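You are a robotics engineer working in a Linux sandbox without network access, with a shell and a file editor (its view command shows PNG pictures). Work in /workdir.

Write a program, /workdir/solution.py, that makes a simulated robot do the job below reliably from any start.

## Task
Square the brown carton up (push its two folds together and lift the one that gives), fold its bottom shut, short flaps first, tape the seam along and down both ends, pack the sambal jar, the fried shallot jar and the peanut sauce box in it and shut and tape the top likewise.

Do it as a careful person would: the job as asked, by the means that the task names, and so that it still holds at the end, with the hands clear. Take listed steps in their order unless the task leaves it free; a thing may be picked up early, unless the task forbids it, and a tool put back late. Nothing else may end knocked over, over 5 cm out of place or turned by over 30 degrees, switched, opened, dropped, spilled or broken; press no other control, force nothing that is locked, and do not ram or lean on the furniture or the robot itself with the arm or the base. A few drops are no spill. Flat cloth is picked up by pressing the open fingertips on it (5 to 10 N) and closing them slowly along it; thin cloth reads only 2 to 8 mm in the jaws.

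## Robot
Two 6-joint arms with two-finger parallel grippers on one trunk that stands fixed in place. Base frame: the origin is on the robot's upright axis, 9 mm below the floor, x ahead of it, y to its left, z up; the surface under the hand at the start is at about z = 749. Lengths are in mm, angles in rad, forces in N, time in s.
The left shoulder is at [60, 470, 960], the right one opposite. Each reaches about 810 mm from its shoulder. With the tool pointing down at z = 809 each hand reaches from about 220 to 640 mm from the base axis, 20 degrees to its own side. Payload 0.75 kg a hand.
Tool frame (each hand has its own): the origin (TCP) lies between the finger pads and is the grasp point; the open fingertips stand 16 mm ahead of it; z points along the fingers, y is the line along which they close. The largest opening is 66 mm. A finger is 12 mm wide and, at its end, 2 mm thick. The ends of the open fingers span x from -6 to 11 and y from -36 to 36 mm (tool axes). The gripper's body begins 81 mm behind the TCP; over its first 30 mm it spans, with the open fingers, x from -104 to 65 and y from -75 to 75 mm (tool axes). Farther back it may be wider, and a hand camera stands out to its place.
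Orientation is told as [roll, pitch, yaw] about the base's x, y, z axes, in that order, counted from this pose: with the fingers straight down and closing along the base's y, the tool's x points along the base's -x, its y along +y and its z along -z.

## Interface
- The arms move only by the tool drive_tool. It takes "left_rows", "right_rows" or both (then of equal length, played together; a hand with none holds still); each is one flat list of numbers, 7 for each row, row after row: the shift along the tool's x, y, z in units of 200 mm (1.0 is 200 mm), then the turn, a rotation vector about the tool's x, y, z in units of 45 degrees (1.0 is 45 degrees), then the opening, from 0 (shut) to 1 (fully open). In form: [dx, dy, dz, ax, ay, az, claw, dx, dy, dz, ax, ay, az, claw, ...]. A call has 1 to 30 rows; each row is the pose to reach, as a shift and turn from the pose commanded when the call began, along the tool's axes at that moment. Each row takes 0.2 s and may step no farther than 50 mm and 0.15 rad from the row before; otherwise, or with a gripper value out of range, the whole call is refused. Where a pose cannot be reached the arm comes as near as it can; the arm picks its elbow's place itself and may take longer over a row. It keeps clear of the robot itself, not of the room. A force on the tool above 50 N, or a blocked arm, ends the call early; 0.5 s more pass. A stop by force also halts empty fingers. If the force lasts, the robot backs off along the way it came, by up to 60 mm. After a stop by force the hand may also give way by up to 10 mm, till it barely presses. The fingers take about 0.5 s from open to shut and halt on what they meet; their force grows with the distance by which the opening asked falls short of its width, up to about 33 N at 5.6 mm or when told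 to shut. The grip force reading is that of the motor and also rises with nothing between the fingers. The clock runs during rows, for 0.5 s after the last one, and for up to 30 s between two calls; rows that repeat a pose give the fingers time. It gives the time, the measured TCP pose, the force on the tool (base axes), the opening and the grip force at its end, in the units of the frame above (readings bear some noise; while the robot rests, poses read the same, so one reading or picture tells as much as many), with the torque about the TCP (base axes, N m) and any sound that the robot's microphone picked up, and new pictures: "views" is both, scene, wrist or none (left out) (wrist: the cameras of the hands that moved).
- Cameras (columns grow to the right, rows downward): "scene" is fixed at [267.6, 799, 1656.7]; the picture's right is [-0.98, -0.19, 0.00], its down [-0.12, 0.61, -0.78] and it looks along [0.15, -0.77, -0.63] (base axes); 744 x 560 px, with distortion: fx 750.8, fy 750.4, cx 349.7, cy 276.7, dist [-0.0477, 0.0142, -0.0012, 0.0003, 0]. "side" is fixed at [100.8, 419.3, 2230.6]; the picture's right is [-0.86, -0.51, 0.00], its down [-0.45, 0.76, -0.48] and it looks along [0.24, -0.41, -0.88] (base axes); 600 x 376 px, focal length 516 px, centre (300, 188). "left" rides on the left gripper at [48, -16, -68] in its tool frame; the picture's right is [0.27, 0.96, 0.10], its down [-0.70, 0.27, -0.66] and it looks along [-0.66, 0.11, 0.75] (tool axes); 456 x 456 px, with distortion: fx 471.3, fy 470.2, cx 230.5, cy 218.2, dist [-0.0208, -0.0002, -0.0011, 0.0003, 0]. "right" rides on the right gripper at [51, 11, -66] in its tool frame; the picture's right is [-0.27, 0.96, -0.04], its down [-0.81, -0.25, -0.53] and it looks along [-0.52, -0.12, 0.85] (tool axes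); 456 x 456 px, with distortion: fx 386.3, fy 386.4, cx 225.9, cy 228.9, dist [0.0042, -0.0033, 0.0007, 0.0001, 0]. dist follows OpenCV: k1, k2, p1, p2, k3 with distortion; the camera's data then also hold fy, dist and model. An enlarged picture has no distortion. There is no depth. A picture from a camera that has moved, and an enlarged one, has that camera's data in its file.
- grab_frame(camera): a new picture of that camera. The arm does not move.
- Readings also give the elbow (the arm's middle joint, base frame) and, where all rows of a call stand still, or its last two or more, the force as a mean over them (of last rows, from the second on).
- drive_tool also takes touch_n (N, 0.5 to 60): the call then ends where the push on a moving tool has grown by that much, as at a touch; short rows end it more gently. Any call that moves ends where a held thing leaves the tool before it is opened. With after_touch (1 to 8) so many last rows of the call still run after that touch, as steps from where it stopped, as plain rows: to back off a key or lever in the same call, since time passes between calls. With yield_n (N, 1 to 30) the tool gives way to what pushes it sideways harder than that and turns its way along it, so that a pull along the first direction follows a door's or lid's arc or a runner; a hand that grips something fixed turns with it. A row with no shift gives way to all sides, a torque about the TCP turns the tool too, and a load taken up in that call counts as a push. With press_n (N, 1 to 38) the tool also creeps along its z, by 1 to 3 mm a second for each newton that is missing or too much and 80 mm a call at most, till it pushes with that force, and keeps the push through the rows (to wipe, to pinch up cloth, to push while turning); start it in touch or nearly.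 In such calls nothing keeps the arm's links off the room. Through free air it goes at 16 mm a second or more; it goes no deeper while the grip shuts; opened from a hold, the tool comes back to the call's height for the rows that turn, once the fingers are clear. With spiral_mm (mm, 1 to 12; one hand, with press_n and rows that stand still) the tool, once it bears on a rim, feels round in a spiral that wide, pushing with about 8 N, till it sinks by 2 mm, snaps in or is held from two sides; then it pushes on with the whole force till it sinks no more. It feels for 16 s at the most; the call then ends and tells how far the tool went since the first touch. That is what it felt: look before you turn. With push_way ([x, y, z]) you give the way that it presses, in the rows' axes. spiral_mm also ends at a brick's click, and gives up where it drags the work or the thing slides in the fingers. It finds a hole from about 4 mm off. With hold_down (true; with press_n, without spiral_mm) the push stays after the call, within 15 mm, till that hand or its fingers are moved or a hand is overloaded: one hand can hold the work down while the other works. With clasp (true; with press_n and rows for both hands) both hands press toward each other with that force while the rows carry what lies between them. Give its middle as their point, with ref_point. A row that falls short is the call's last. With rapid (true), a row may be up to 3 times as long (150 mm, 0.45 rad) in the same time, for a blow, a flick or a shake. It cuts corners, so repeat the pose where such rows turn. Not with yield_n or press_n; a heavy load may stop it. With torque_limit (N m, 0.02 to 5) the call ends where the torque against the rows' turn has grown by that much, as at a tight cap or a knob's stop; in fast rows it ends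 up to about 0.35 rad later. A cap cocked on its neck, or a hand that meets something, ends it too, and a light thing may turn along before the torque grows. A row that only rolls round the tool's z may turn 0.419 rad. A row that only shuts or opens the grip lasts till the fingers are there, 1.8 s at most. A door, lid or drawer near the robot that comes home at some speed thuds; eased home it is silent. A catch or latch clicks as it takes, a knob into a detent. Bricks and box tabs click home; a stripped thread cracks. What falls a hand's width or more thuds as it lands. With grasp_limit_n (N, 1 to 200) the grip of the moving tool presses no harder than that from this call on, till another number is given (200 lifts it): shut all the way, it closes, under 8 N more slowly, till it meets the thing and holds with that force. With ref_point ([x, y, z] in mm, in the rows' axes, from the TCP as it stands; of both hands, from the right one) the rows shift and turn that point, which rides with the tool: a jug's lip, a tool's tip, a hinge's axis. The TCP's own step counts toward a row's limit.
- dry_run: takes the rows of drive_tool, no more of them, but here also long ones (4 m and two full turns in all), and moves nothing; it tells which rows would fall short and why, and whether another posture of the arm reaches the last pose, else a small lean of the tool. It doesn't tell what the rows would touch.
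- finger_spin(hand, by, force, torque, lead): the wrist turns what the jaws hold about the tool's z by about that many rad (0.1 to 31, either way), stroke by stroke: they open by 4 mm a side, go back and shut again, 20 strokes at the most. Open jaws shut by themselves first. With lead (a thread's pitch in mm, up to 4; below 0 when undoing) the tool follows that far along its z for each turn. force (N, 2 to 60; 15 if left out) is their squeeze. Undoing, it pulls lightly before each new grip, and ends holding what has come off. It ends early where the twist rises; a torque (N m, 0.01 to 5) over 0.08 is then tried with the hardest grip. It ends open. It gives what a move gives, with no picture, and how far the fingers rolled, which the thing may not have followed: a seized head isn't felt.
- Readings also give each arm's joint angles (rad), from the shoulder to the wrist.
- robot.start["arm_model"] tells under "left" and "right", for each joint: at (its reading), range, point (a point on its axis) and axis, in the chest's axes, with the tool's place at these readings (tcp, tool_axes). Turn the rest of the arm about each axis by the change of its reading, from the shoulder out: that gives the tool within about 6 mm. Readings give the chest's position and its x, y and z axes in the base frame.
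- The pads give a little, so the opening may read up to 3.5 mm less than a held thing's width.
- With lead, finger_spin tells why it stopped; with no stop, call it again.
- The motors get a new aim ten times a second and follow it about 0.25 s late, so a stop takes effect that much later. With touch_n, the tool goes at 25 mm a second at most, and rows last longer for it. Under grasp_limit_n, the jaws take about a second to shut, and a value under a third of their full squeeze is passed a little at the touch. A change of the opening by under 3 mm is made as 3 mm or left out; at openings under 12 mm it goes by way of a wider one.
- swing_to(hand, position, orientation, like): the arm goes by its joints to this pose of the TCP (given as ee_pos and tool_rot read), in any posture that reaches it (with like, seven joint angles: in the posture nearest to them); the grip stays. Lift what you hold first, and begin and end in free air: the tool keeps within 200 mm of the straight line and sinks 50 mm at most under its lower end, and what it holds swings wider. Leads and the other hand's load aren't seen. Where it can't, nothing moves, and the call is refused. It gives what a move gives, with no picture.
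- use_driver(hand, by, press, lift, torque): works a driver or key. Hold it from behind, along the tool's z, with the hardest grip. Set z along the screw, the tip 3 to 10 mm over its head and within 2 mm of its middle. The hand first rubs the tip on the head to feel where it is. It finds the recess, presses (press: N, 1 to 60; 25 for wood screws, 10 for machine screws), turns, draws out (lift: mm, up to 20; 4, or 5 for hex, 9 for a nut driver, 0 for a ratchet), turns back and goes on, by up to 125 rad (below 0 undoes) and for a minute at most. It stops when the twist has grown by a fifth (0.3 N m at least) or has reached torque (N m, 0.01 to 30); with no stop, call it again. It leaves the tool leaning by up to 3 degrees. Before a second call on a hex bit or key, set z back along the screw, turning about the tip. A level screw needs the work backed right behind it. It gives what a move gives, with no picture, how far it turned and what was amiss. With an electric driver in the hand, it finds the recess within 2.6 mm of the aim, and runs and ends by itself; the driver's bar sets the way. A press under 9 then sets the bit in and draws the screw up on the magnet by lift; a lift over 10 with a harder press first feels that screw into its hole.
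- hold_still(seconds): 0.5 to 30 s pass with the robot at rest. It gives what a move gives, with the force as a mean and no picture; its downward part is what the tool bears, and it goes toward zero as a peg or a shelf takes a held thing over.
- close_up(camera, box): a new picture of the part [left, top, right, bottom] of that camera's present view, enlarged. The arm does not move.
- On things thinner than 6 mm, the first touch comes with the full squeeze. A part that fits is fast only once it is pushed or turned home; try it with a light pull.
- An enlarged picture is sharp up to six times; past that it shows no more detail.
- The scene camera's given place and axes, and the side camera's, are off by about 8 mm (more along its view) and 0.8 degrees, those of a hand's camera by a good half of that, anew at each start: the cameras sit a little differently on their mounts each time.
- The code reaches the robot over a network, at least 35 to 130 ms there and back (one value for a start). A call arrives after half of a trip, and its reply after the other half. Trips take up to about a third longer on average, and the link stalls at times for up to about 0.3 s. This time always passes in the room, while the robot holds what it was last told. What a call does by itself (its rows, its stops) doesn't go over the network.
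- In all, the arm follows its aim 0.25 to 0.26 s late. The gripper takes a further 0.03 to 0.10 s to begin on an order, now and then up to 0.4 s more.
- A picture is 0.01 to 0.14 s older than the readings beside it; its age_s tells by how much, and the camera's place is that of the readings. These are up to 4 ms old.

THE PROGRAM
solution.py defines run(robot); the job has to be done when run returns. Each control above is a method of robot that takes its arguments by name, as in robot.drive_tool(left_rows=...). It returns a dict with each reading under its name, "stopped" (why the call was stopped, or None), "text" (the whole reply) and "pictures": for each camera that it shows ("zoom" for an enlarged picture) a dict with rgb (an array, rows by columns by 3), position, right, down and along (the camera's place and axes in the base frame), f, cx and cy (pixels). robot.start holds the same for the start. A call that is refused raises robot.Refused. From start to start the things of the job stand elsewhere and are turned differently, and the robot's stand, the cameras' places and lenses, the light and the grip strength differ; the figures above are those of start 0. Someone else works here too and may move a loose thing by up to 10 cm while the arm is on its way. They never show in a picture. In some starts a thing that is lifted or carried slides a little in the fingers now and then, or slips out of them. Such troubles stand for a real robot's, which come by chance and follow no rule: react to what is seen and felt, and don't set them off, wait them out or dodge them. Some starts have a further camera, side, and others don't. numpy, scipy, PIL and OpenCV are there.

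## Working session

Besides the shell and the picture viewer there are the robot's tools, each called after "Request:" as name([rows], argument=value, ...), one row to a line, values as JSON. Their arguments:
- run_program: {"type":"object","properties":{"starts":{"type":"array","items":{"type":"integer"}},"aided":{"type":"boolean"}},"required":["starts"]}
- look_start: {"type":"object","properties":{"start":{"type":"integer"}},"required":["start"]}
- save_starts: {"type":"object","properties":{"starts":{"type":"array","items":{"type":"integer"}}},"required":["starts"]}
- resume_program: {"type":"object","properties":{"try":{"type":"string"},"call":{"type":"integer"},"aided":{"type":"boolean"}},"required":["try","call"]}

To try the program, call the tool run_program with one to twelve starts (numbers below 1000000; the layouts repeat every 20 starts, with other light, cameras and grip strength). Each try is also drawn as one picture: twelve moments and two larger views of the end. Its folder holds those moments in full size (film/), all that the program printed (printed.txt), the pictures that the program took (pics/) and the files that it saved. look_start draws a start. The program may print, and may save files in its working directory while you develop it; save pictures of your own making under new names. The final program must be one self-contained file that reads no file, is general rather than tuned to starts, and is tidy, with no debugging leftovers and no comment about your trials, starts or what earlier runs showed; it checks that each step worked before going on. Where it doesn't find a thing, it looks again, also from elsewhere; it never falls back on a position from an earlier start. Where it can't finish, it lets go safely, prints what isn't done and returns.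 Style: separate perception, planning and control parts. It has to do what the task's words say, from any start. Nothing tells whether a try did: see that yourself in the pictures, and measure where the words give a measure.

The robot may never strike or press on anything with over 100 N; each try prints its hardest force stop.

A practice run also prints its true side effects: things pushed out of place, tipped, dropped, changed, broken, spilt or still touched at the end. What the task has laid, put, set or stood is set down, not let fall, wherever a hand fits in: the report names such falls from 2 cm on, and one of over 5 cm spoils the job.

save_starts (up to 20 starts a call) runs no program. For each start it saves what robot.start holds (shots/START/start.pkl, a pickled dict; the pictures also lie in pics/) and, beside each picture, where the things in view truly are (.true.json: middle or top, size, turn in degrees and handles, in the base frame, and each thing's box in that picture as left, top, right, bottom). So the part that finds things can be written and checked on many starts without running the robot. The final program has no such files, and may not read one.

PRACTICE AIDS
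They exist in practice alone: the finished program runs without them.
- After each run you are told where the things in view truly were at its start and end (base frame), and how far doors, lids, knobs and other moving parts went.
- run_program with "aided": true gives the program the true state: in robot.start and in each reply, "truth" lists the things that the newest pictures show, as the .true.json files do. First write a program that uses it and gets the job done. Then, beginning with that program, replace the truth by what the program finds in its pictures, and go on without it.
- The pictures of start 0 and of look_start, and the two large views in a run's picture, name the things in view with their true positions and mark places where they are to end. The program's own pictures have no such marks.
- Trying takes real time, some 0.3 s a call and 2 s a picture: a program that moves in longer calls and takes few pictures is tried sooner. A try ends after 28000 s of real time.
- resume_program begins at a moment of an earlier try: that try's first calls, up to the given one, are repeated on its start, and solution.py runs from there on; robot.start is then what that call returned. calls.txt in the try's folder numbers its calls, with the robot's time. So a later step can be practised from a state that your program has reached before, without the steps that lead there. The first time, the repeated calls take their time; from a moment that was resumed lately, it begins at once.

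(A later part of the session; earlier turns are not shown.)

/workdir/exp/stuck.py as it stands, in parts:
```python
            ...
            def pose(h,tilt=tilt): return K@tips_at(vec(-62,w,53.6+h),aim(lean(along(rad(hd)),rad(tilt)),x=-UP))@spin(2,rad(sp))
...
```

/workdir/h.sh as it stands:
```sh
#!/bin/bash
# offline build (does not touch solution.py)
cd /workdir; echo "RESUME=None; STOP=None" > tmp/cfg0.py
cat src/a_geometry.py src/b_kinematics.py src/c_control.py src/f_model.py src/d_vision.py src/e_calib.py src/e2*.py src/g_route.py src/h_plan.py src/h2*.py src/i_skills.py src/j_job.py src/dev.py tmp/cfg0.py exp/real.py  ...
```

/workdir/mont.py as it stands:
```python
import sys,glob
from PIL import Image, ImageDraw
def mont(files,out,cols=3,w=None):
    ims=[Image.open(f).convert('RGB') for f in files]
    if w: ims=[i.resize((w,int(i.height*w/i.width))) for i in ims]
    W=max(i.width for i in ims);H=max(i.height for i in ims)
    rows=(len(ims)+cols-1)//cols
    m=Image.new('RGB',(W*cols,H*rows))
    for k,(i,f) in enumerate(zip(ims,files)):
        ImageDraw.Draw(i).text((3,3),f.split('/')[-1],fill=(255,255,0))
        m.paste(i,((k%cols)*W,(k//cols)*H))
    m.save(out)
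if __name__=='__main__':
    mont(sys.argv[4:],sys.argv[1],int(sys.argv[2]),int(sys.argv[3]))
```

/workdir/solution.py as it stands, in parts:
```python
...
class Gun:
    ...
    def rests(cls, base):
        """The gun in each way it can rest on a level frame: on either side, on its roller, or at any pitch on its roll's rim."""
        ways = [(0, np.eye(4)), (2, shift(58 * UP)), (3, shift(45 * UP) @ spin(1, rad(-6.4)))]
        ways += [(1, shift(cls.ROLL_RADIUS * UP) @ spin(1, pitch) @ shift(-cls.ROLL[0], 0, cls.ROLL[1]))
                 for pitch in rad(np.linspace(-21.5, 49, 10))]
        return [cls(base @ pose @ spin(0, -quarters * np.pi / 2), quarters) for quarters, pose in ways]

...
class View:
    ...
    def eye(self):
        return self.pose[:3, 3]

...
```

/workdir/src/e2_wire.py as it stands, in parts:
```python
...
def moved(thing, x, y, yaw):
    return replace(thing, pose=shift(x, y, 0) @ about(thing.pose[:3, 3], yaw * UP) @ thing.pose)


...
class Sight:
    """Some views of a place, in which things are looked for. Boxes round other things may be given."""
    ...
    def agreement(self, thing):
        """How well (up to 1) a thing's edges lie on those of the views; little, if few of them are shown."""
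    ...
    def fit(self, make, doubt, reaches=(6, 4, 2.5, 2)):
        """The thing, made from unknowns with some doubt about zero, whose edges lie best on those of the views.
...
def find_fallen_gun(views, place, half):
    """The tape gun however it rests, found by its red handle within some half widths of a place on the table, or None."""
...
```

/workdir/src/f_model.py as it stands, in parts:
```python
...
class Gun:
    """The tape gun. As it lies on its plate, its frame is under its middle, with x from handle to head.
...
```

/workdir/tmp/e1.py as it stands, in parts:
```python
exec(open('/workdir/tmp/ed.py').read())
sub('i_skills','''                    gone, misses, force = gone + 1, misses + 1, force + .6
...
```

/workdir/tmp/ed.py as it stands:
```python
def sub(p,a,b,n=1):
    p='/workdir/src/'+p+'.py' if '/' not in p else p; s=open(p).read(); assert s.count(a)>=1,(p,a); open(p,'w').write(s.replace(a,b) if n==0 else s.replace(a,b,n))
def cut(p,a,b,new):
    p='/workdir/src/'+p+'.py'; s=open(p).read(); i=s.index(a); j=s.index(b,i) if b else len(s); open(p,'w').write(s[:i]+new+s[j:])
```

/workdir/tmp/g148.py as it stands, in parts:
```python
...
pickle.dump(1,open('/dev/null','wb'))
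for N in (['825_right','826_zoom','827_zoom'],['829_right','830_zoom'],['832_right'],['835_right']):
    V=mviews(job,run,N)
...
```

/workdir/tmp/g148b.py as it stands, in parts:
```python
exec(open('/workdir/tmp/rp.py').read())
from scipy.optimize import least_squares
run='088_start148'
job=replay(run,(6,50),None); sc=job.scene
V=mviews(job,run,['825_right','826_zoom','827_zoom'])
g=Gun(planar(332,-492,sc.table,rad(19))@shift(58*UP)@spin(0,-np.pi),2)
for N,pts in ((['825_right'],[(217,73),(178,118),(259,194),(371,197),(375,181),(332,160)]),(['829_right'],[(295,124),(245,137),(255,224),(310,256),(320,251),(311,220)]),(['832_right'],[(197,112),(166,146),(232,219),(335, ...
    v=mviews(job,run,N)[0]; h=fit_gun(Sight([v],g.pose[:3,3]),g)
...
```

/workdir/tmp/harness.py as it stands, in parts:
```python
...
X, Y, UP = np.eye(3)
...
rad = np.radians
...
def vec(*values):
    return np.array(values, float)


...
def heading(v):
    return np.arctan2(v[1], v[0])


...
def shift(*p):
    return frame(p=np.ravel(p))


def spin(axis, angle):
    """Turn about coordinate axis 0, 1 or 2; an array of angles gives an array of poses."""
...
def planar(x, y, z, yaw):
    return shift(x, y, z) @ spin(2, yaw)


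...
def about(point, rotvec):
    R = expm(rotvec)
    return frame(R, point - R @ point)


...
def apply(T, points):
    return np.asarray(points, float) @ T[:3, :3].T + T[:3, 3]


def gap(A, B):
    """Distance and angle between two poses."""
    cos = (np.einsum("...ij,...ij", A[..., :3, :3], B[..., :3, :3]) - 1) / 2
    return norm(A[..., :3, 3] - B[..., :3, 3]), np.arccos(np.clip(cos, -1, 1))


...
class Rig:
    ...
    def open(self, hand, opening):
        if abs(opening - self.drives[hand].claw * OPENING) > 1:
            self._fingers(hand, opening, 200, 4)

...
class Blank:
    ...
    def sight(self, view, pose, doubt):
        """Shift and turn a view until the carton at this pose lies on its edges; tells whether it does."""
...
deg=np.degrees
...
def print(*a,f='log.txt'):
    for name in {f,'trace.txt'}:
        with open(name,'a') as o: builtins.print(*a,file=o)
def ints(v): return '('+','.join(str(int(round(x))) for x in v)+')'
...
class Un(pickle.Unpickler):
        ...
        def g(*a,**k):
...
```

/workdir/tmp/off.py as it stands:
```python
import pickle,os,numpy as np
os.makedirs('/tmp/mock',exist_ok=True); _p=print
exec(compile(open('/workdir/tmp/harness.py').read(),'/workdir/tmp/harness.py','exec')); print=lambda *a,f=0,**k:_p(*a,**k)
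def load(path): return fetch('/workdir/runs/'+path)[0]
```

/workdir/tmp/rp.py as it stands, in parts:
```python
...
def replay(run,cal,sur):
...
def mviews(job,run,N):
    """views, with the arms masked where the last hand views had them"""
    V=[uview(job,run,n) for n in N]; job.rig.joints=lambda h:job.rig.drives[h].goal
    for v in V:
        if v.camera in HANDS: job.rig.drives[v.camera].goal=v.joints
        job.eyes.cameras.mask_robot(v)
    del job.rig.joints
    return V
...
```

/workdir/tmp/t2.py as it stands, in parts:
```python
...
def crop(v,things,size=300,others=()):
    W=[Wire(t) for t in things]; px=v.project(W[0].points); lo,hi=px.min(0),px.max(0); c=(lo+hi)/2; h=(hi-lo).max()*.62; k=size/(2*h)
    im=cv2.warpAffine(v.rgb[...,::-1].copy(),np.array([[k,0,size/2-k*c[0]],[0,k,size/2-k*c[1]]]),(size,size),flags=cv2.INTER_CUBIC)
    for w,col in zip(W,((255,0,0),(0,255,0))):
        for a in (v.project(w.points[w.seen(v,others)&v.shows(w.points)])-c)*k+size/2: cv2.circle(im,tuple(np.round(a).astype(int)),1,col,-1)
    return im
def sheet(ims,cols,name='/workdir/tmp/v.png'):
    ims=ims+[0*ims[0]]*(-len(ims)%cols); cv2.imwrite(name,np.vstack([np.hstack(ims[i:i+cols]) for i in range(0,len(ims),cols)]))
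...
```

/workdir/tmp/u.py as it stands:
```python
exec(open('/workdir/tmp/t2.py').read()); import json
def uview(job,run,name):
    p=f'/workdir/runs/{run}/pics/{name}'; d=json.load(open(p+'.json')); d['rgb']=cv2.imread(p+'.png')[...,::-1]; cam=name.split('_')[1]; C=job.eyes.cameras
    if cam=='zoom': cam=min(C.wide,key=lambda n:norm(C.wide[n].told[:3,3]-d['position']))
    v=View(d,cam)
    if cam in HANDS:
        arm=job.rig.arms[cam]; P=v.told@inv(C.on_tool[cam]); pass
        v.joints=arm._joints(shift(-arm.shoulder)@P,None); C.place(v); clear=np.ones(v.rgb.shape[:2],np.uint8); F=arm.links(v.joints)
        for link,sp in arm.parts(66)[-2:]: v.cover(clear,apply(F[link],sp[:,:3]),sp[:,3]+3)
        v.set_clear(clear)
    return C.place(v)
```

```bash
cd /workdir && for r in 074_start106 074_start108 074_start110; do cat runs/$r/printed.txt | cut -c1-140; ls runs/$r/pics | grep png | sort -n | awk -F_ '{ if ($1<66 || $1-p>30 || c>0) printf "%s ", $0; if ($1-p>30) {c=20; printf "<<| "} else c--; p=$1}' | sed 's/.png//g'; echo; done; ls -d runs/06[4-9]* runs/07[0-3]* runs/07[5-9]* runs/08[0-2]* | tr '\n' ' '; cat exp/drop.py; cat exp/real.py; cat tmp/t2.py | head -40
```

```text
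Trying to tape its bottom: a way of the right hand is out of its reach
Trying to stand it upright: the left hand cannot reach its work
Trying to tape its top: the tape does not take
Trying to tape its top: the tape does not take
Trying to tape its top: stopped (right hand): the held thing left the tool; the commanded pose is now the measured one
Trying to tape its top: the right hand cannot reach its work
Trying to tape its top: the right hand cannot reach its work
Trying to tape its top: the right hand cannot reach its work
Giving up, as 6 tries to tape its top failed. Not done: tape its top, put the tape gun back, take the hands clear.
000_left 000_right 000_scene 000_side 006_scene 007_side 008_zoom 009_zoom 012_left 014_left 017_left 019_left 023_left 026_left 028_left 034_right 036_right 039_right 042_right 044_right 047_right 049_right 052_zoom 053_zoom 054_scene 055_side 058_left 062_left 064_left 275_left <<| 278_right 279_zoom 289_left 290_right 291_zoom 292_zoom 305_left 308_right 309_zoom 310_zoom 313_right 322_left 323_zoom 333_left 363_left 367_right 368_zoom 369_zoom 371_left 372_zoom 490_right <<| 491_zoom 492_zoom 495_left 497_right 498_zoom 499_zoom 504_left 507_right 508_zoom 509_zoom 511_left 512_zoom 514_left 515_zoom 517_right 518_zoom 519_zoom 527_left 528_right 529_zoom 743_left <<| 746_right 747_zoom 748_zoom 756_left 757_right 758_zoom 759_zoom 771_left 774_right 775_zoom 776_zoom 780_right 786_left 787_zoom 788_zoom 798_left 831_left <<| 834_right 835_zoom 836_zoom 839_right 840_zoom 841_zoom 844_right 853_left 854_zoom 855_zoom 863_left 897_left <<| 900_right 901_zoom 902_zoom 904_right 905_zoom 906_zoom 913_right 919_left 920_zoom 921_zoom 927_left 951_left 954_right 955_zoom 956_zoom 958_right 959_zoom 960_zoom 965_left 967_right 
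Trying to tape its bottom: the tape does not take
Trying to tape its bottom: stopped in row 27 (right hand): the held thing left the tool; the commanded pose is now the measured one
Trying to open its top: a way of the left hand is out of its reach
Trying to pack the jars and the box: the fried shallot jar cannot be set down where it should
Done: the carton is packed and taped shut.
000_left 000_right 000_scene 000_side 006_scene 007_side 008_zoom 009_zoom 012_left 014_left 017_left 019_left 023_left 026_left 028_left 032_right 035_right 037_right 041_right 044_right 046_right 049_right 052_zoom 053_zoom 054_scene 055_side 058_left 062_left 064_left 316_left <<| 319_right 320_zoom 321_zoom 331_left 332_right 333_zoom 334_zoom 347_left 350_right 351_zoom 352_zoom 359_right 369_left 370_zoom 375_left 410_left <<| 413_right 414_zoom 415_zoom 417_left 418_zoom 420_left 421_zoom 422_zoom 424_right 425_zoom 432_right 439_left 440_zoom 444_left 502_left <<| 505_right 506_zoom 507_zoom 510_left 511_zoom 513_left 514_zoom 515_zoom 517_right 518_zoom 520_left 522_right 523_zoom 524_zoom 536_right 537_zoom 538_zoom 541_right 550_right 551_zoom 823_left <<| 826_right 827_zoom 828_zoom 838_left 839_right 840_zoom 841_zoom 854_left 857_right 858_zoom 859_zoom 862_right 867_left 868_zoom 872_left 929_right <<| 930_zoom 933_left 935_right 936_zoom 938_zoom 949_left 950_right 951_zoom 952_zoom 964_left 967_right 968_zoom 969_zoom 974_right 983_right 984_zoom 
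Trying to tape its bottom: stopped in row 13 (right hand): the held thing left the tool; the commanded pose is now the measured one
Trying to fold its top shut: a short flap does not go down
Trying to fold its top shut: a short flap does not go down
Trying to fold its top shut: a short flap does not go down
Trying to fold its top shut: a short flap does not go down
Trying to fold its top shut: a short flap does not go down
Trying to fold its top shut: a short flap does not go down
Giving up, as 6 tries to fold its top shut failed. Not done: fold its top shut, tape its top, put the tape gun back, take the hands clear.
000_left 000_right 000_scene 000_side 006_scene 007_side 008_zoom 009_zoom 012_left 014_left 017_left 019_left 023_left 026_left 028_left 032_right 035_right 037_right 040_right 044_right 046_right 049_right 052_zoom 053_zoom 054_scene 055_side 057_left 060_left 062_left 064_left 195_left <<| 197_right 198_zoom 199_zoom 205_left 206_right 207_zoom 208_zoom 219_left 222_right 223_zoom 224_zoom 230_left 231_right 232_zoom 273_left <<| 277_right 278_zoom 279_zoom 288_left 289_right 290_zoom 291_zoom 304_left 307_right 308_zoom 309_zoom 312_right 324_left 327_right 328_zoom 329_zoom 332_left 333_zoom 335_left 336_zoom 410_right <<| 411_zoom 412_zoom 416_left 418_right 419_zoom 420_zoom 427_left 428_right 429_zoom 430_zoom 442_left 445_right 446_zoom 447_zoom 452_left 453_right 454_zoom 455_zoom 473_left 475_right 
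runs/064_start34 runs/065_start25 runs/066_start25 runs/067_start10 runs/067_start13 runs/067_start15 runs/067_start17 runs/067_start20 runs/067_start27 runs/067_start31 runs/067_start32 runs/067_start4 runs/067_start43 runs/067_start56 runs/067_start6 runs/068_start15 runs/069_start15 runs/070_start13 runs/070_start17 runs/070_start18 runs/070_start19 runs/070_start20 runs/070_start27 runs/070_start31 runs/070_start32 runs/070_start4 runs/070_start6 runs/071_start21 runs/071_start22 runs/071_start30 runs/071_start31 runs/071_start35 runs/071_start4 runs/071_start45 runs/071_start48 runs/071_start49 runs/071_start54 runs/071_start63 runs/071_start76 runs/072_start44 runs/072_start49 runs/072_start6 runs/073_start49 runs/075_start100 runs/075_start101 runs/075_start102 runs/075_start103 runs/075_start105 runs/075_start106 runs/075_start108 runs/075_start110 runs/075_start112 runs/075_start113 runs/075_start114 runs/075_start117 runs/076_start113 runs/077_start113 runs/078_start113 runs/079_start113 runs/080_start100 runs/080_start101 runs/080_start102 runs/080_start103 runs/080_start105 runs/080_start106 runs/080_start108 runs/080_start110 runs/080_start115 runs/080_start116 runs/080_start117 runs/080_start118 runs/081_start106 runs/082_start106 def note(eyes,kind,V,*more):
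    tap=eyes.rig.robot; keep(f'see{tap.n:03}_{kind}',dict(views=V,scene=eyes.scene,off=getattr(eyes,'off',np.eye(4)),truth=tap.truth,true=tap.K,more=more,n=tap.n))
def terr(eyes,t):
    tap=eyes.rig.robot; off=getattr(eyes,'off',np.eye(4))
    if t is None: return 'NONE'
    if not tap.truth: return ints(t.pose[:3,3])
    if isinstance(t,Carton): K=tap.K; return f'e{ints((t.pose-off@K.pose)[:3,3])} y{deg(wrap(heading(t.pose[:,0])-heading(K.pose[:,0]))):.0f} s{deg(t.skew-K.skew):.0f} f{ints(deg(t.flaps[0]-K.flaps[0]))}'
    return min((ints(t.pose[:2,3]-apply(off,g['centre'])[:2]) for n,g in tap.truth.items() if n in GOODS+('red tape gun',)),key=lambda s:norm(vec(*eval(s))))
def spy(eyes):
    G=globals(); tap=eyes.rig.robot; last=[0]; su=surest
    def s2(sight,things,enough): r=su(sight,things,enough); last[0]=max([sight.agreement(t) for t in things]+[0]); return r
    G['surest']=s2
    fr=find_roller
    def fr2(v,g):
        r=fr(v,g); D=true_gun_in_hand(tap); note(eyes,'roller',[v],g,D); print(f'  [{tap.n}] roller',r,D and ints(apply(D[0],Gun.ROLLER)-Gun.ROLLER),f='see.txt'); return r
    G['find_roller']=fr2
    def wrapf(name):
        f=G[name]
        def g(*a,**k):
            a=(*a,*k.values())
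            V=a[0].views if name=='find_near' else a[1] if name=='calibrate' else a[0]; t0=time.process_time()
            if name not in('find_jars','find_box','find_gun') or eyes.scene.corner is not None: note(eyes,name[5:],V,*(a[1:] if name!='calibrate' else (a[0],a[2])),*([a[0].others] if name=='find_near' else []))
            r=f(*a); dt=time.process_time()-t0; cams=''.join(v.camera[0 if v.camera in HANDS else 1] for v in V)
            if name=='calibrate':
                if tap.truth: eyes.off=shift(r[0][:3,3]-(tap.K.base(tap.truth['sambal jar']['foot_top_z'][0])@shift(70,0,0))[:3,3])
                print('calibrated',len(r[1]),len(V),ints(getattr(eyes,'off',np.eye(4))[:3,3]))
            elif name!='find_fixtures': print(f'  [{tap.n}] {name} {cams} {type(a[1]).__name__[:4]} {last[0]:.2f}',[terr(eyes,t) for t in (r if isinstance(r,list) else [r])],f'{dt:.0f}s',f='see.txt')
            return r
        G[name]=g
    for name in('calibrate','find_near','find_jars','find_box','find_gun','find_carton','find_fixtures'): wrapf(name)
def run(robot):
    tap=Tap(robot)
    if RESUME: job,i,tap.n,T=min((fetch('/workdir/runs/'+p,tap) for p in RESUME.split(',')),key=lambda s:abs(s[0].rig.reading['time']-robot.start['time'])+norm(vec(*s[0].rig.reading['left_ee_pos'])-robot.start['left_ee_pos'])); tap.truth={**T,**{k:dict(t,n=tap.n) for k,t in tap.truth.items()}}; job.rig.reading=robot.start; tap.K=tap.K or job.scene.carton
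    else: job,i=Job(tap),0
    tap.rig=job.rig; spy(job.eyes)
    rig,sk,sc,ey=job.rig,job.skills,job.scene,job.eyes
    for roll,h,turn in ((0,0,0),(90,175,110),(90,170,60)):
        try:
            require(roll,'none'); lift=plan_gun_lift(sk.space("right","gun",opening=44),sc.gun,sc.table); sk.grip_gun(lift,Gun.MASS); rig.move({"right":lift.poses[2:-1]},90)
            spot=lift.poses[2]@inv(Gun.GRASP)
            if turn: rig.move({'right':lift.poses[-1]},90)
            else: roll,h=112,55
            rig.move({'right':shift(h*UP)@spot@about(Gun.ROLL+54*Y,-rad(roll)*X)@about(Gun.GRASP[:3,3],rad(turn)*UP)@Gun.GRASP},90)
            rig.release('right',66); rig.move_by('right',-70*rig.goal('right')[:3,2]+10*UP)
        except Trouble as e: print('drop',e)
        try:
            sk.back_off(); ey.find_gun()
            for _ in range(3):
                print(tap.n,(roll,h,turn),sc.gun.quarters,ints(sc.gun.pose[:3,3]),round(deg(heading(sc.gun.pose[:,0]))),tap.truth['red tape gun']); keep(f'state{tap.n}',(job,i,tap.n,tap.truth))
                if not sc.gun.quarters: break
                sk.roll_gun(); ey.find_gun()
            sk.slide_gun(station(GUN_AT_EASE,sc.table)); ey.find_gun()
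        except Trouble as e: print(tap.n,'recover',e,tap.truth['red tape gun']); keep('fail',(job,i,tap.n,tap.truth)); return
PRE={}
def note(eyes,kind,V,*more):
    tap=eyes.rig.robot; keep(f'see{tap.n:03}_{kind}',dict(views=V,scene=eyes.scene,off=getattr(eyes,'off',np.eye(4)),truth=tap.truth,true=tap.K,more=more,n=tap.n))
def terr(eyes,t):
    tap=eyes.rig.robot; off=getattr(eyes,'off',np.eye(4))
    if t is None: return 'NONE'
    if not tap.truth: return ints(t.pose[:3,3])
    if isinstance(t,Carton): K=tap.K; return f'e{ints((t.pose-off@K.pose)[:3,3])} y{deg(wrap(heading(t.pose[:,0])-heading(K.pose[:,0]))):.0f} s{deg(t.skew-K.skew):.0f} f{ints(deg(t.flaps[0]-K.flaps[0]))}'
    return min((ints(t.pose[:2,3]-apply(off,g['centre'])[:2]) for n,g in tap.truth.items() if n in GOODS+('red tape gun',)),key=lambda s:norm(vec(*eval(s))))
def spy(eyes):
    G=globals(); tap=eyes.rig.robot; last=[0]; su=surest
    def s2(sight,things,enough): r=su(sight,things,enough); last[0]=max([sight.agreement(t) for t in things]+[0]); return r
    G['surest']=s2
    fr=find_roller
    def fr2(v,g):
        r=fr(v,g); D=true_gun_in_hand(tap); note(eyes,'roller',[v],g,D); print(f'  [{tap.n}] roller',r,D and ints(apply(D[0],Gun.ROLLER)-Gun.ROLLER),f='see.txt'); return r
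    G['find_roller']=fr2
    def wrapf(name):
        f=G[name]
        def g(*a,**k):
            a=(*a,*k.values())
            V=a[0].views if name=='find_near' else a[1] if name=='calibrate' else a[0]; t0=time.process_time()
            if name not in('find_jars','find_box','find_gun') or eyes.scene.corner is not None: note(eyes,name[5:],V,*(a[1:] if name!='calibrate' else (a[0],a[2])),*([a[0].others] if name=='find_near' else []))
            r=f(*a); dt=time.process_time()-t0; cams=''.join(v.camera[0 if v.camera in HANDS else 1] for v in V)
            if name=='calibrate':
                if tap.truth: eyes.off=shift(r[0][:3,3]-(tap.K.base(tap.truth['sambal jar']['foot_top_z'][0])@shift(70,0,0))[:3,3])
                print('calibrated',len(r[1]),len(V),ints(getattr(eyes,'off',np.eye(4))[:3,3]))
            elif name!='find_fixtures': print(f'  [{tap.n}] {name} {cams} {type(a[1]).__name__[:4]} {last[0]:.2f}',[terr(eyes,t) for t in (r if isinstance(r,list) else [r])],f'{dt:.0f}s',f='see.txt')
            return r
        G[name]=g
    for name in('calibrate','find_near','find_jars','find_box','find_gun','find_carton','find_fixtures'): wrapf(name)
def run(robot):
    tap=Tap(robot)
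    if RESUME: job,i,tap.n,T=min((fetch('/workdir/runs/'+p,tap) for p in RESUME.split(',')),key=lambda s:abs(s[0].rig.reading['time']-robot.start['time'])+norm(vec(*s[0].rig.reading['left_ee_pos'])-robot.start['left_ee_pos'])); tap.truth={**T,**{k:dict(t,n=tap.n) for k,t in tap.truth.items()}}; job.rig.reading=robot.start; tap.K=tap.K or job.scene.carton
    else: job,i=Job(tap),0
    tap.rig=job.rig; spy(job.eyes)
    for i,(name,done,act) in list(enumerate(job.steps()))[i:STOP]:
        if i in PRE: PRE[i](job,tap); print('  perturbed',tap.n,cstate(tap),things(tap))
        t0=time.time(); n0=tap.n; s0=len(job.rig.sounds)
        def logged():
            keep(f'state{tap.n}',(job,i,tap.n,tap.truth))
            try: act()
            except Trouble as e: print(f'  @{tap.n}',[(f.name,f.lineno) for f in traceback.extract_tb(e.__traceback__)[2:5]],cstate(tap)); raise
        try: job.achieve(name,done,logged)
        except Exception as e:
            print(f'{n0}-{tap.n} {name} FAILED',repr(e),[(f.name,f.lineno) for f in traceback.extract_tb(e.__traceback__)[2:]],cstate(tap)); keep('fail',(job,i,tap.n,tap.truth))
            for c in job.eyes.cameras.wide: tap.grab_frame(camera=c)
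            return
        S=job.rig.sounds
        print(f'{n0}-{tap.n} {act.__name__} {time.time()-t0:.0f}s',cstate(tap) if 1<i<11 else '',things(tap) if i in(8,) else '',f"rips {S.count('rip')} snaps {S.count('snap')}" if 'tape its' in name else '')
exec(open('/workdir/tmp/off.py').read()); import glob
def tgood(d,n):
    t=d['truth'][n]; return Good(n,d['off']@planar(*t['centre'][:2],t['foot_top_z'][0],rad(t['yaw'])*('box' in n)),vec(*t['size']),'jar' in n)
def tgun(d):
    t=d['truth']['red tape gun']; return Gun(d['off']@planar(*t['centre'][:2],t['foot_top_z'][0],rad(t['yaw'])))
def err(a,b,per=2*np.pi): return f"({a.pose[0,3]-b.pose[0,3]:.1f},{a.pose[1,3]-b.pose[1,3]:.1f},{deg(wrap(heading(a.pose[:,0])-heading(b.pose[:,0]),per)):.1f})"
def crop(v,things,size=300,others=()):
    W=[Wire(t) for t in things]; px=v.project(W[0].points); lo,hi=px.min(0),px.max(0); c=(lo+hi)/2; h=(hi-lo).max()*.62; k=size/(2*h)
    im=cv2.warpAffine(v.rgb[...,::-1].copy(),np.array([[k,0,size/2-k*c[0]],[0,k,size/2-k*c[1]]]),(size,size),flags=cv2.INTER_CUBIC)
    for w,col in zip(W,((255,0,0),(0,255,0))):
        for a in (v.project(w.points[w.seen(v,others)&v.shows(w.points)])-c)*k+size/2: cv2.circle(im,tuple(np.round(a).astype(int)),1,col,-1)
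    return im
def sheet(ims,cols,name='/workdir/tmp/v.png'):
    ims=ims+[0*ims[0]]*(-len(ims)%cols); cv2.imwrite(name,np.vstack([np.hstack(ims[i:i+cols]) for i in range(0,len(ims),cols)]))
def tcart(d):
    K=d['true']; K=replace(K,pose=d['off']@K.pose); b=K.base(d['scene'].table)
    return Carton.lying(b,K.skew) if K.pose[2,2]<.7 else Carton(b@shift(0,0,50 if K.pose[2,3]-b[2,3]<80 else Carton.RIM),K.flaps,K.skew)
def planpic(V,z,corner,boxes,cell=3.):
    plan=Plan(vec(500,-150,z),(350,800),cell); st=np.array([np.where(v.shows(plan.points)[...,None],plan.draw(v,v.rgb).astype(float),np.nan) for v in V])
    import warnings; warnings.simplefilter('ignore'); im=np.nan_to_num(np.nanmean(st,0)).astype(np.uint8)[...,::-1].copy()
    px=lambda P:np.int32((np.array(P)[:,:2]-plan.points[0,0,:2])/cell)
    cv2.polylines(im,[px(apply(corner,[(600,0,0),(0,0,0),(0,-1300,0)]))],False,(0,255,0))
    for b in boxes: cv2.polylines(im,[px(b.corners()[[0,2,6,4]])],True,(255,0,0)); cv2.putText(im,str(int(2*b.half[2])),tuple(px([b.pose[:3,3]])[0]),0,.4,(255,0,0))
    return im
```

```bash
cd /workdir && cat > tmp/gfall.py <<'E'
exec(open('/workdir/tmp/rp.py').read())
import io,contextlib
CASES={'088_start148':((6,50),[((438,-643),['825_right','826_zoom','827_zoom']),((438,-643),['829_right','830_zoom']),((438,-643),['829_right','832_right']),((438,-643),['832_right','835_right']),
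   ((438,-643),['457_right','458_zoom','459_zoom']),((438,-560),['479_right','480_zoom','481_zoom']),((438,-560),['494_right','495_zoom','496_zoom'])]),
 '087_start139':((6,55),[((426,-529),['458_right','459_zoom','460_zoom']),((426,-529),['478_right','479_zoom'])]),
 '074_start108':((6,53),[((438,-643),['517_right','518_zoom']),((438,-560),['536_right','537_zoom','538_zoom'])]),
 '074_start106':((6,53),[((400,-500),['958_right','959_zoom','960_zoom'])])}
new=sole_edges; su=surest; log=[]
def surest(sight,things,enough):
    log[:]=sorted(((sight.agreement(t),t) for t in things),key=lambda p:-p[0]); return su(sight,things,enough)
ims=[]
for run in sys.argv[2:]:
    cal,cases=CASES[run]
    with contextlib.redirect_stdout(io.StringIO()): job=replay(run,cal,None)
    for place,N in cases:
        V=mviews(job,run,N); out=[]
        for sole_edges in (lambda p,c:np.zeros((0,4,3)),new):
            find_fallen_gun(V,vec(*place,job.scene.table),(250,250)); s,g=log[0]
            rival=max([q for q,t in log if t.quarters!=g.quarters or gap(t.pose,g.pose)[0]>12]+[0])
            out.append(f'q{g.quarters} {ints(g.pose[:3,3])} {deg(heading(g.pose[:,0])):.0f} {s:.2f} (rival {rival:.2f})')
        print(run[-3:],N[0],len(N),' -> '.join(out),flush=True); ims.append(crop(V[0],[g]))
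sheet(ims,7,f'/workdir/tmp/{sys.argv[1]}.png')
E
(OMP_NUM_THREADS=1 python3 tmp/gfall.py va 088_start148 > tmp/ga.txt 2>&1 & OMP_NUM_THREADS=1 python3 tmp/gfall.py vb 087_start139 074_start108 074_start106 > tmp/gb.txt 2>&1; wait); cut -c1-200 tmp/ga.txt tmp/gb.txt; python3 mont.py tmp/w.png 1 2000 tmp/va.png tmp/vb.png
```

```text
148 825_right 3 q2 (332,-492,805) 19 0.58 (rival 0.48) -> q2 (332,-493,805) 19 0.73 (rival 0.47)
148 829_right 2 q2 (332,-492,805) 18 0.53 (rival 0.42) -> q2 (333,-493,805) 20 0.67 (rival 0.44)
148 829_right 2 q2 (333,-495,805) 22 0.54 (rival 0.49) -> q2 (332,-492,805) 18 0.62 (rival 0.42)
148 832_right 2 q2 (332,-492,805) 17 0.52 (rival 0.41) -> q2 (331,-493,805) 17 0.65 (rival 0.39)
148 457_right 3 q2 (560,-489,805) 95 0.59 (rival 0.50) -> q2 (568,-495,805) 92 0.70 (rival 0.54)
148 479_right 3 q1 (421,-527,811) -10 0.75 (rival 0.52) -> q1 (420,-527,811) -10 0.76 (rival 0.54)
148 494_right 3 q0 (399,-611,747) -8 0.89 (rival 0.61) -> q0 (399,-611,747) -8 0.89 (rival 0.34)
139 458_right 3 q0 (536,-410,749) 55 0.89 (rival 0.62) -> q0 (536,-410,749) 55 0.89 (rival 0.50)
139 478_right 2 q0 (452,-552,749) 28 0.90 (rival 0.56) -> q0 (452,-552,749) 28 0.90 (rival 0.56)
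108 517_right 2 q1 (488,-447,797) 18 0.87 (rival 0.64) -> q1 (488,-447,797) 18 0.87 (rival 0.58)
108 536_right 3 q0 (475,-506,748) -6 0.90 (rival 0.61) -> q0 (475,-506,748) -6 0.90 (rival 0.61)
106 958_right 3 q1 (176,-581,794) 68 0.54 (rival 0.51) -> q1 (176,-581,794) 68 0.54 (rival 0.51)
```

View /workdir/tmp/w.png

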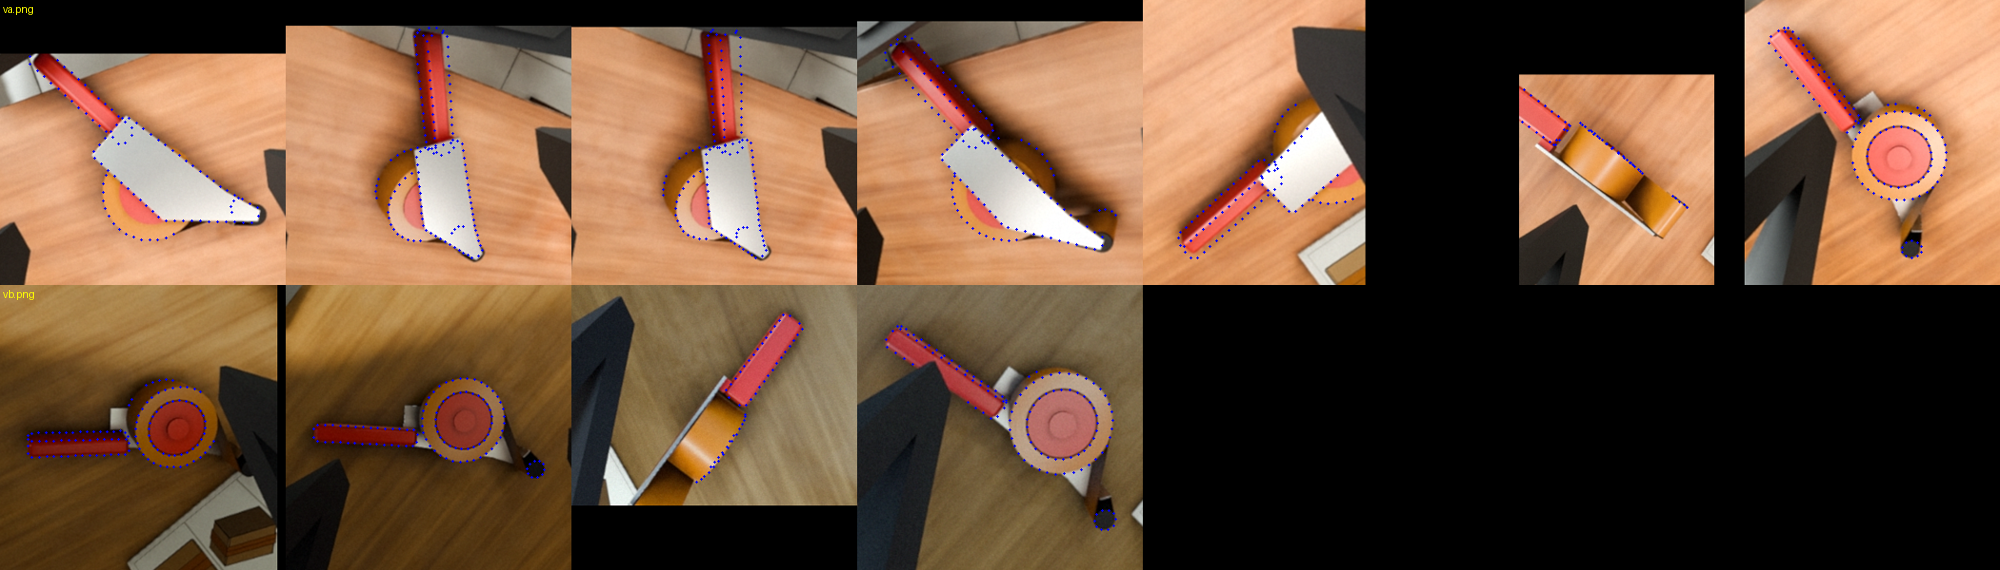

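```bash
cd /workdir && cat > tmp/g148c.py <<'E'
exec(open('/workdir/tmp/rp.py').read())
import io,contextlib
run='088_start148'
with contextlib.redirect_stdout(io.StringIO()): job=replay(run,(6,50),None)
sc=job.scene; ims=[]
for p,N in (((332,-492,19),['825_right','826_zoom','827_zoom']),((332,-492,19),['829_right','830_zoom']),((332,-492,19),['829_right','832_right']),((332,-492,19),['832_right','835_right']),((332,-492,19),['835_right','825_right','826_zoom','827_zoom','829_right','830_zoom','832_right']),((568,-495,92),['457_right','458_zoom','459_zoom'])):
    V=mviews(job,run,N); g=Gun(planar(*p[:2],sc.table,rad(p[2]))@shift(58*UP)@spin(0,-np.pi),2); S=Sight(V,g.pose[:3,3]); out=[]
    for pitch in (0,-5,5):
        h=replace(g,pose=g.pose@about(Gun.ROLL+58*UP,rad(pitch)*Y))
        for _ in range(2):
            h=S.fit(lambda v,h=h: moved(replace(h,pose=shift(v[5]*UP)@h.pose@about(Gun.ROLL+58*UP,vec(v[3],v[4],0))),*v[:3]),vec(10,10,.1,.1,.1,2))
        out.append(f'{S.agreement(h):.2f} tilt x{deg(np.arcsin(h.pose[2,0])):.1f} y{deg(np.arcsin(h.pose[2,1])):.1f} hub z{apply(h.pose,Gun.ROLL+58*UP)[2]-sc.table:.1f} mid{ints(apply(h.pose,29*UP))}')
        if not pitch: ims.append(crop(V[0],[h]))
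    print(N[0],len(N),' | '.join(out))
sheet(ims,6)
E
python3 tmp/g148c.py; grep -n "def find_near" -A14 src/e2_wire.py
```

```text
825_right 3 0.76 tilt x2.9 y2.2 hub z-3.7 mid(334,-493,770) | 0.76 tilt x2.8 y2.1 hub z-3.4 mid(334,-493,770) | 0.76 tilt x2.8 y2.3 hub z-3.7 mid(334,-493,770)
829_right 2 0.80 tilt x4.2 y2.0 hub z-3.0 mid(335,-492,770) | 0.78 tilt x2.7 y2.2 hub z-1.8 mid(334,-493,772) | 0.79 tilt x4.4 y2.0 hub z-3.3 mid(335,-492,769)
829_right 2 0.80 tilt x4.0 y1.8 hub z-1.8 mid(334,-494,771) | 0.60 tilt x-0.7 y-2.7 hub z0.4 mid(333,-495,777) | 0.80 tilt x4.9 y2.9 hub z-1.8 mid(335,-494,770)
832_right 2 0.75 tilt x3.9 y1.9 hub z-2.7 mid(334,-495,770) | 0.49 tilt x-4.8 y-2.5 hub z1.8 mid(333,-492,781) | 0.75 tilt x4.1 y2.2 hub z-3.0 mid(334,-495,770)
835_right 7 0.77 tilt x3.9 y2.0 hub z-3.7 mid(335,-493,769) | 0.77 tilt x3.4 y1.9 hub z-3.4 mid(334,-493,770) | 0.77 tilt x3.9 y2.0 hub z-3.8 mid(335,-493,769)
457_right 3 0.80 tilt x3.7 y3.7 hub z-0.5 mid(570,-494,772) | 0.80 tilt x3.5 y3.7 hub z-0.9 mid(570,-494,772) | 0.80 tilt x3.8 y3.7 hub z-0.7 mid(570,-494,772)
353:def find_near(sight, thing):
354-    """A thing of known size and shape within a centimetre or so of where it is thought to be, or None."""
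355-    rough = sight.candidates(thing, (15, 15), rad([-4, -2, 0, 2, 4]) if shows_turn(thing) else [0], 2, 2)
356-    doubt = vec(10, 10, .1 if shows_turn(thing) else 1e-4)
357-    return surest(sight, [sight.fit(lambda v: moved(there, *v), doubt, (4, 3, 2, 2)) for there in rough], .44)
```

View /workdir/tmp/v.png

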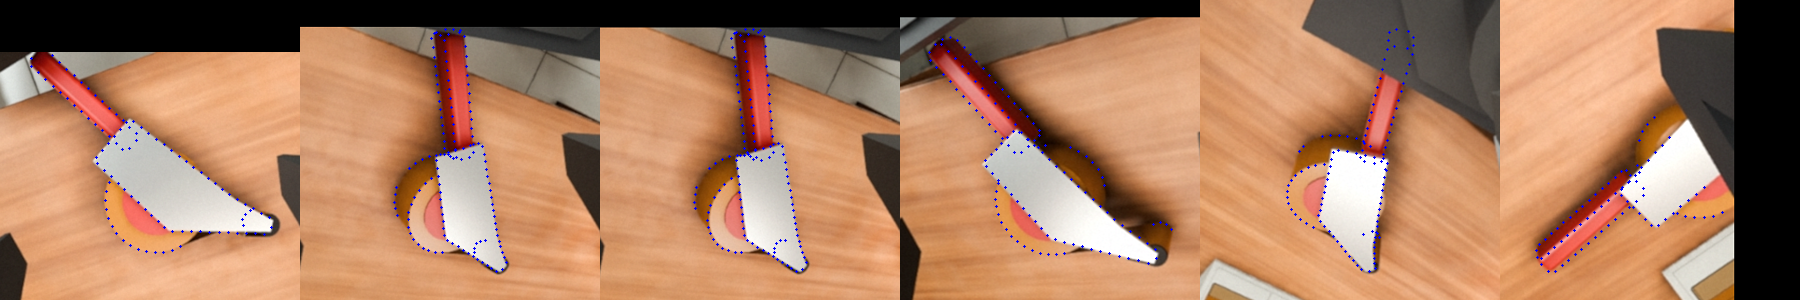

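```bash
cd /workdir && python3 - <<'E'
exec(open('tmp/ed.py').read())
sub('f_model','''        ways = [(0, np.eye(4)), (2, shift(58 * UP)), (3, shift(45 * UP) @ spin(1, rad(-6.4)))]
''','''        ways = [(0, np.eye(4)),
                (2, shift(54.5 * UP) @ spin(1, rad(-3.8)) @ spin(0, rad(-2.5))),
                (3, shift(45 * UP) @ spin(1, rad(-6.4)))]
''')
sub('f_model','on a level frame: on either side, on its roller, or at any pitch on its roll\'s rim.','on a level frame: on its plate, hub or roller, or at any pitch on its roll\'s rim.')
E
./h.sh; sed -i 's/for sole_edges in (lambda p,c:np.zeros((0,4,3)),new)/for sole_edges in (new,)/' tmp/gfall.py; OMP_NUM_THREADS=1 python3 tmp/gfall.py va 088_start148; cat src/dev.py | cut -c1-260 | head -60; sed -n 397,440p solution.py; sed -n 2420,2453p solution.py; sed -n 770,793p solution.py
```

```text
148 825_right 3 q2 (332,-492,801) 19 0.76 (rival 0.48)
148 829_right 2 q2 (332,-492,801) 18 0.78 (rival 0.49)
148 829_right 2 q2 (332,-493,801) 19 0.79 (rival 0.49)
148 832_right 2 q2 (331,-494,801) 19 0.75 (rival 0.46)
148 457_right 3 q2 (569,-496,801) 93 0.80 (rival 0.54)
148 479_right 3 q1 (420,-527,811) -10 0.76 (rival 0.54)
148 494_right 3 q0 (399,-611,747) -8 0.89 (rival 0.34)

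# ---------------- development helpers ----------------
import pickle, time, sys, os, builtins, traceback, io
deg=np.degrees
np.set_printoptions(precision=1, suppress=True, linewidth=200)
def print(*a,f='log.txt'):
    for name in {f,'trace.txt'}:
        with open(name,'a') as o: builtins.print(*a,file=o)
def ints(v): return '('+','.join(str(int(round(x))) for x in v)+')'
class Tap:
    """wraps the robot: counts calls, keeps the truth"""
    def __init__(s,robot,n=0):
        s._r=robot; s.n=n; s.truth={}; s.start=robot.start; s.Refused=robot.Refused; s.rig=None; s.K=None; s._note(robot.start)
    def _note(s,r):
        for t in r.get('truth',[]): s.truth[t['name']]=dict(t,n=s.n)
        s.K=true_carton(s) or s.K
        odd=[l for l in r['text'].split('\n') if not l.startswith(('left_','right_','chest','time','stops so far','taken')) and 'joints allow' not in l and 'times; it has' not in l and l not in('heard: rip','heard: snap') and l]
        if odd: print('  !!',s.n,odd)
    def __getattr__(s,name):
        f=getattr(s._r,name)
        def call(**kw):
            s.n+=1; r=f(**kw); s._note(r)
            if s.rig and name in('drive_tool','hold_still'):
                s.rig.reading=r; st=[x for x in traceback.extract_stack() if x.name in SKILLS][-1:]
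                o=f'[{s.n}] '+''.join(f'{x.name[:6]}:{x.lineno} ' for x in st)+cstate(s)
                for h in HANDS:
                    if h+'_rows' in kw: o+=f" |{h[0]} e{ints(s.rig.lag(h))} p{ints(s.rig.drives[h].push)} o{s.rig.opening(h):.0f}"+(f" tw{deg(s.rig.twist(h)):.0f} F{r[h+'_finger_force']:.0f}" if s.rig.drives[h].held is not None else '')
                if s.rig.drives['right'].held is not None and len(s.rig.drives['right'].held)>5: o+=gstate(s)
                print(o,r.get('heard') or '',f='trace.txt')
            return r
        return call
SKILLS=[n for n in vars(Skills) if n not in('begin','begin_at_carton','space')]
def fresh(tap): return {k[13:]:t for k,t in tap.truth.items() if k.startswith('brown carton') and t['n']==tap.n}
def true_carton(tap):
    """Carton with z toward its top; None if too little is in view"""
    T=fresh(tap); A={k[13:]:t for k,t in tap.truth.items() if k.startswith('brown carton')}
    ws=sorted([(t['n'],rad(90-(180-t['now'] if k=='back wall' else t['now']))) for k,t in A.items() if k.endswith('wall')]); sk=ws[-1][1] if ws else rad(88)
    sn,cs=np.sin(sk),np.cos(sk)
    loc={'front':(0,71.8),'back':(140*sn,70-140*cs-1.8),'left':(-100+70*sn-1.8*cs,70-70*cs-1.8*sn),'right':(100+70*sn+1.8*cs,70-70*cs+1.8*sn)}; P,Q=[],[]
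    for k,t in T.items():
        w=k.split()
        if k=='': P.append((0,71.8,0)); Q.append(t['centre'])
        elif w[-1]=='wall': P.append((*loc[w[0]],0)); Q.append(t['centre'])
        elif w[-1]=='flap': P.append((*loc[w[0]],(48 if w[0] in('front','back') else 44.2)*(1 if w[1]=='top' else -1))); Q.append(t['pivot'])
    P,Q=np.array(P,float),np.array(Q,float)
    if len(P)<3 or np.linalg.svd(P-P.mean(0))[1][1]<15:
        c=T.get('')
        return Carton.lying(planar(*c['centre'][:2],c['centre'][2]-1.8,rad(c['yaw'])),sk) if c and c['centre'][2]-c['foot_top_z'][0]<5 else None
    R=Rotation.align_vectors(Q-Q.mean(0),P-P.mean(0))[0].as_matrix()
    fl=rad([[A.get(f'{s} {e} flap',{'now':0})['now'] for s in('right','front','left','back')] for e in('top','bottom')])
    K=Carton(frame(R,Q.mean(0)-R@P.mean(0)),fl)
    if R[2,2]<.7: K=K.turned_over(); K.skew=sk
    return K
def cstate(tap):
    K=tap.K
    if K is None: return 'C?'
    return f'C{ints(K.pose[:3,3])} y{deg(heading(K.pose[:,0])):.0f} t{deg(np.arccos(np.clip(K.pose[2,2],-1,1))):.0f} s{deg(K.skew):.0f} f{ints(deg(K.flaps[0]))}'
def true_gun_in_hand(tap):
    g=tap.truth.get('red tape gun')
    if not g or g['n']!=tap.n: return None
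class Rig:
    """Drives both arms along joint paths, making up for their friction and sag."""

    ROW_TIME, MAX_ROWS = .2, 30
    PRY = (0, 3.5, 6.5, 12), rad([0, 14, 21, 28])      # how far the fingers part as a bar turns between them

    def __init__(self, robot):
        self.robot = robot
        self.reading, self.sounds = robot.start, ""
        self.arms = {h: Arm(h, robot.start) for h in HANDS}
        self.drives = {h: Drive(self.joints(h), self.arms[h].read_pose(self.reading), self.opening(h) / OPENING)
                       for h in HANDS}

    def joints(self, hand):
        return self.arms[hand].read_joints(self.reading)

    def tool(self, hand):
        return self.arms[hand].tool(self.joints(hand))

    def tips(self, hand):
        return apply(self.tool(hand), FINGERTIP * UP)

    def goal(self, hand):
        return self.arms[hand].tool(self.drives[hand].goal)

    def lag(self, hand):
        """How far the tool is from where it is wished."""
        return self.tips(hand) - apply(self.goal(hand), FINGERTIP * UP)

    def opening(self, hand):
        return float(np.clip(self.reading[hand + "_opening"], 0, OPENING))

    def wait(self, seconds):
        self.reading = self.robot.hold_still(seconds=seconds)

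    def _command(self, hand, q):
        """The pose to command so that the joints come to read q."""
        arm, drive = self.arms[hand], self.drives[hand]
        step = q - drive.goal
        drive.way = np.clip(drive.way + step / .002, -1, 1)
        drive.trim = drive.trim * np.exp(-np.abs(step).max() / .6)
        drive.goal = q
        torque = arm.weight_torque(q, drive.load)
        ahead = drive.way * (arm.FRICTION + arm.LOAD_FRICTION * np.abs(torque)) - arm.SAG * torque + drive.trim

    def space(self, hand, *but, opening=OPENING):
        """What a hand has to keep clear of while it works on some things."""
        other = OTHER[hand]
        return Space(self.rig, hand, self.scene.boxes(*but), self.rig.arms[other].joints(REST[other]), opening)

    def begin(self, hand, reach, opening=None, speed=220.):
        """Bring a hand to the first pose of a reach."""
        require(reach.rating > 0, f"the {hand} hand cannot reach its work", OutOfReach)
        if opening is not None:
            self.rig.open(hand, opening)
        travel(self.rig, hand, reach.posture, self.scene.boxes(), speed)

    def begin_at_carton(self, hand, poses, opening):
        self.begin(hand, best_reach(self.space(hand, "carton", *self.scene.packed, opening=opening), [poses]), opening)

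    def back_off(self):
        """After a mishap, stop pushing, let go and draw the hands back from whatever they are near."""
        rig, scene = self.rig, self.scene
        if scene.in_hand == "gun":
            scene.gun = Gun(planar(*rig.tips("right")[:2], scene.table, heading(scene.gun.pose[:, 0])))
        scene.in_hand = None
        with contextlib.suppress(Trouble):
            rig.relax(*HANDS)
        for hand in HANDS:
            with contextlib.suppress(Trouble):
                if rig.drives[hand].held is not None or 1 < rig.opening(hand) < 30:
                    rig.release(hand, max(44, min(rig.opening(hand) + 14, OPENING)))
                if Space(rig, hand, self.scene.boxes()).clearance(rig.drives[hand].goal) < 20:
                    rig.move_by(hand, 30 * UP - 60 * rig.goal(hand)[:3, 2], 60)
                rig.restart(hand)

    # ---- The goods


@dataclass
class Scene:
    """What is known of the table and the things on it."""
    table: float
    fixtures: list                   # boxes round what is to be left alone
    carton: Carton = None
    gun: Gun = None
    goods: dict = field(default_factory=dict)
    packed: list = field(default_factory=list)
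    corner: np.ndarray = None        # frame in the table's near left corner
    gun_home: np.ndarray = None      # where the gun lay when it was first taken
    in_hand: str = None

    def loose_goods(self):
        return [good for name, good in self.goods.items() if name not in self.packed]

    def boxes(self, *but):
        but = (*but, self.in_hand)
        things = {name: [good.box()] for name, good in self.goods.items()}
        things["table"] = [Box.spanning((150, -1200, 0), (1500, 900, self.table))]
        things["carton"] = self.carton.panels() if self.carton else []
        things["gun"] = self.gun.boxes() if self.gun else []
        return self.fixtures + [box for name, boxes in things.items() if name not in but for box in boxes]
```

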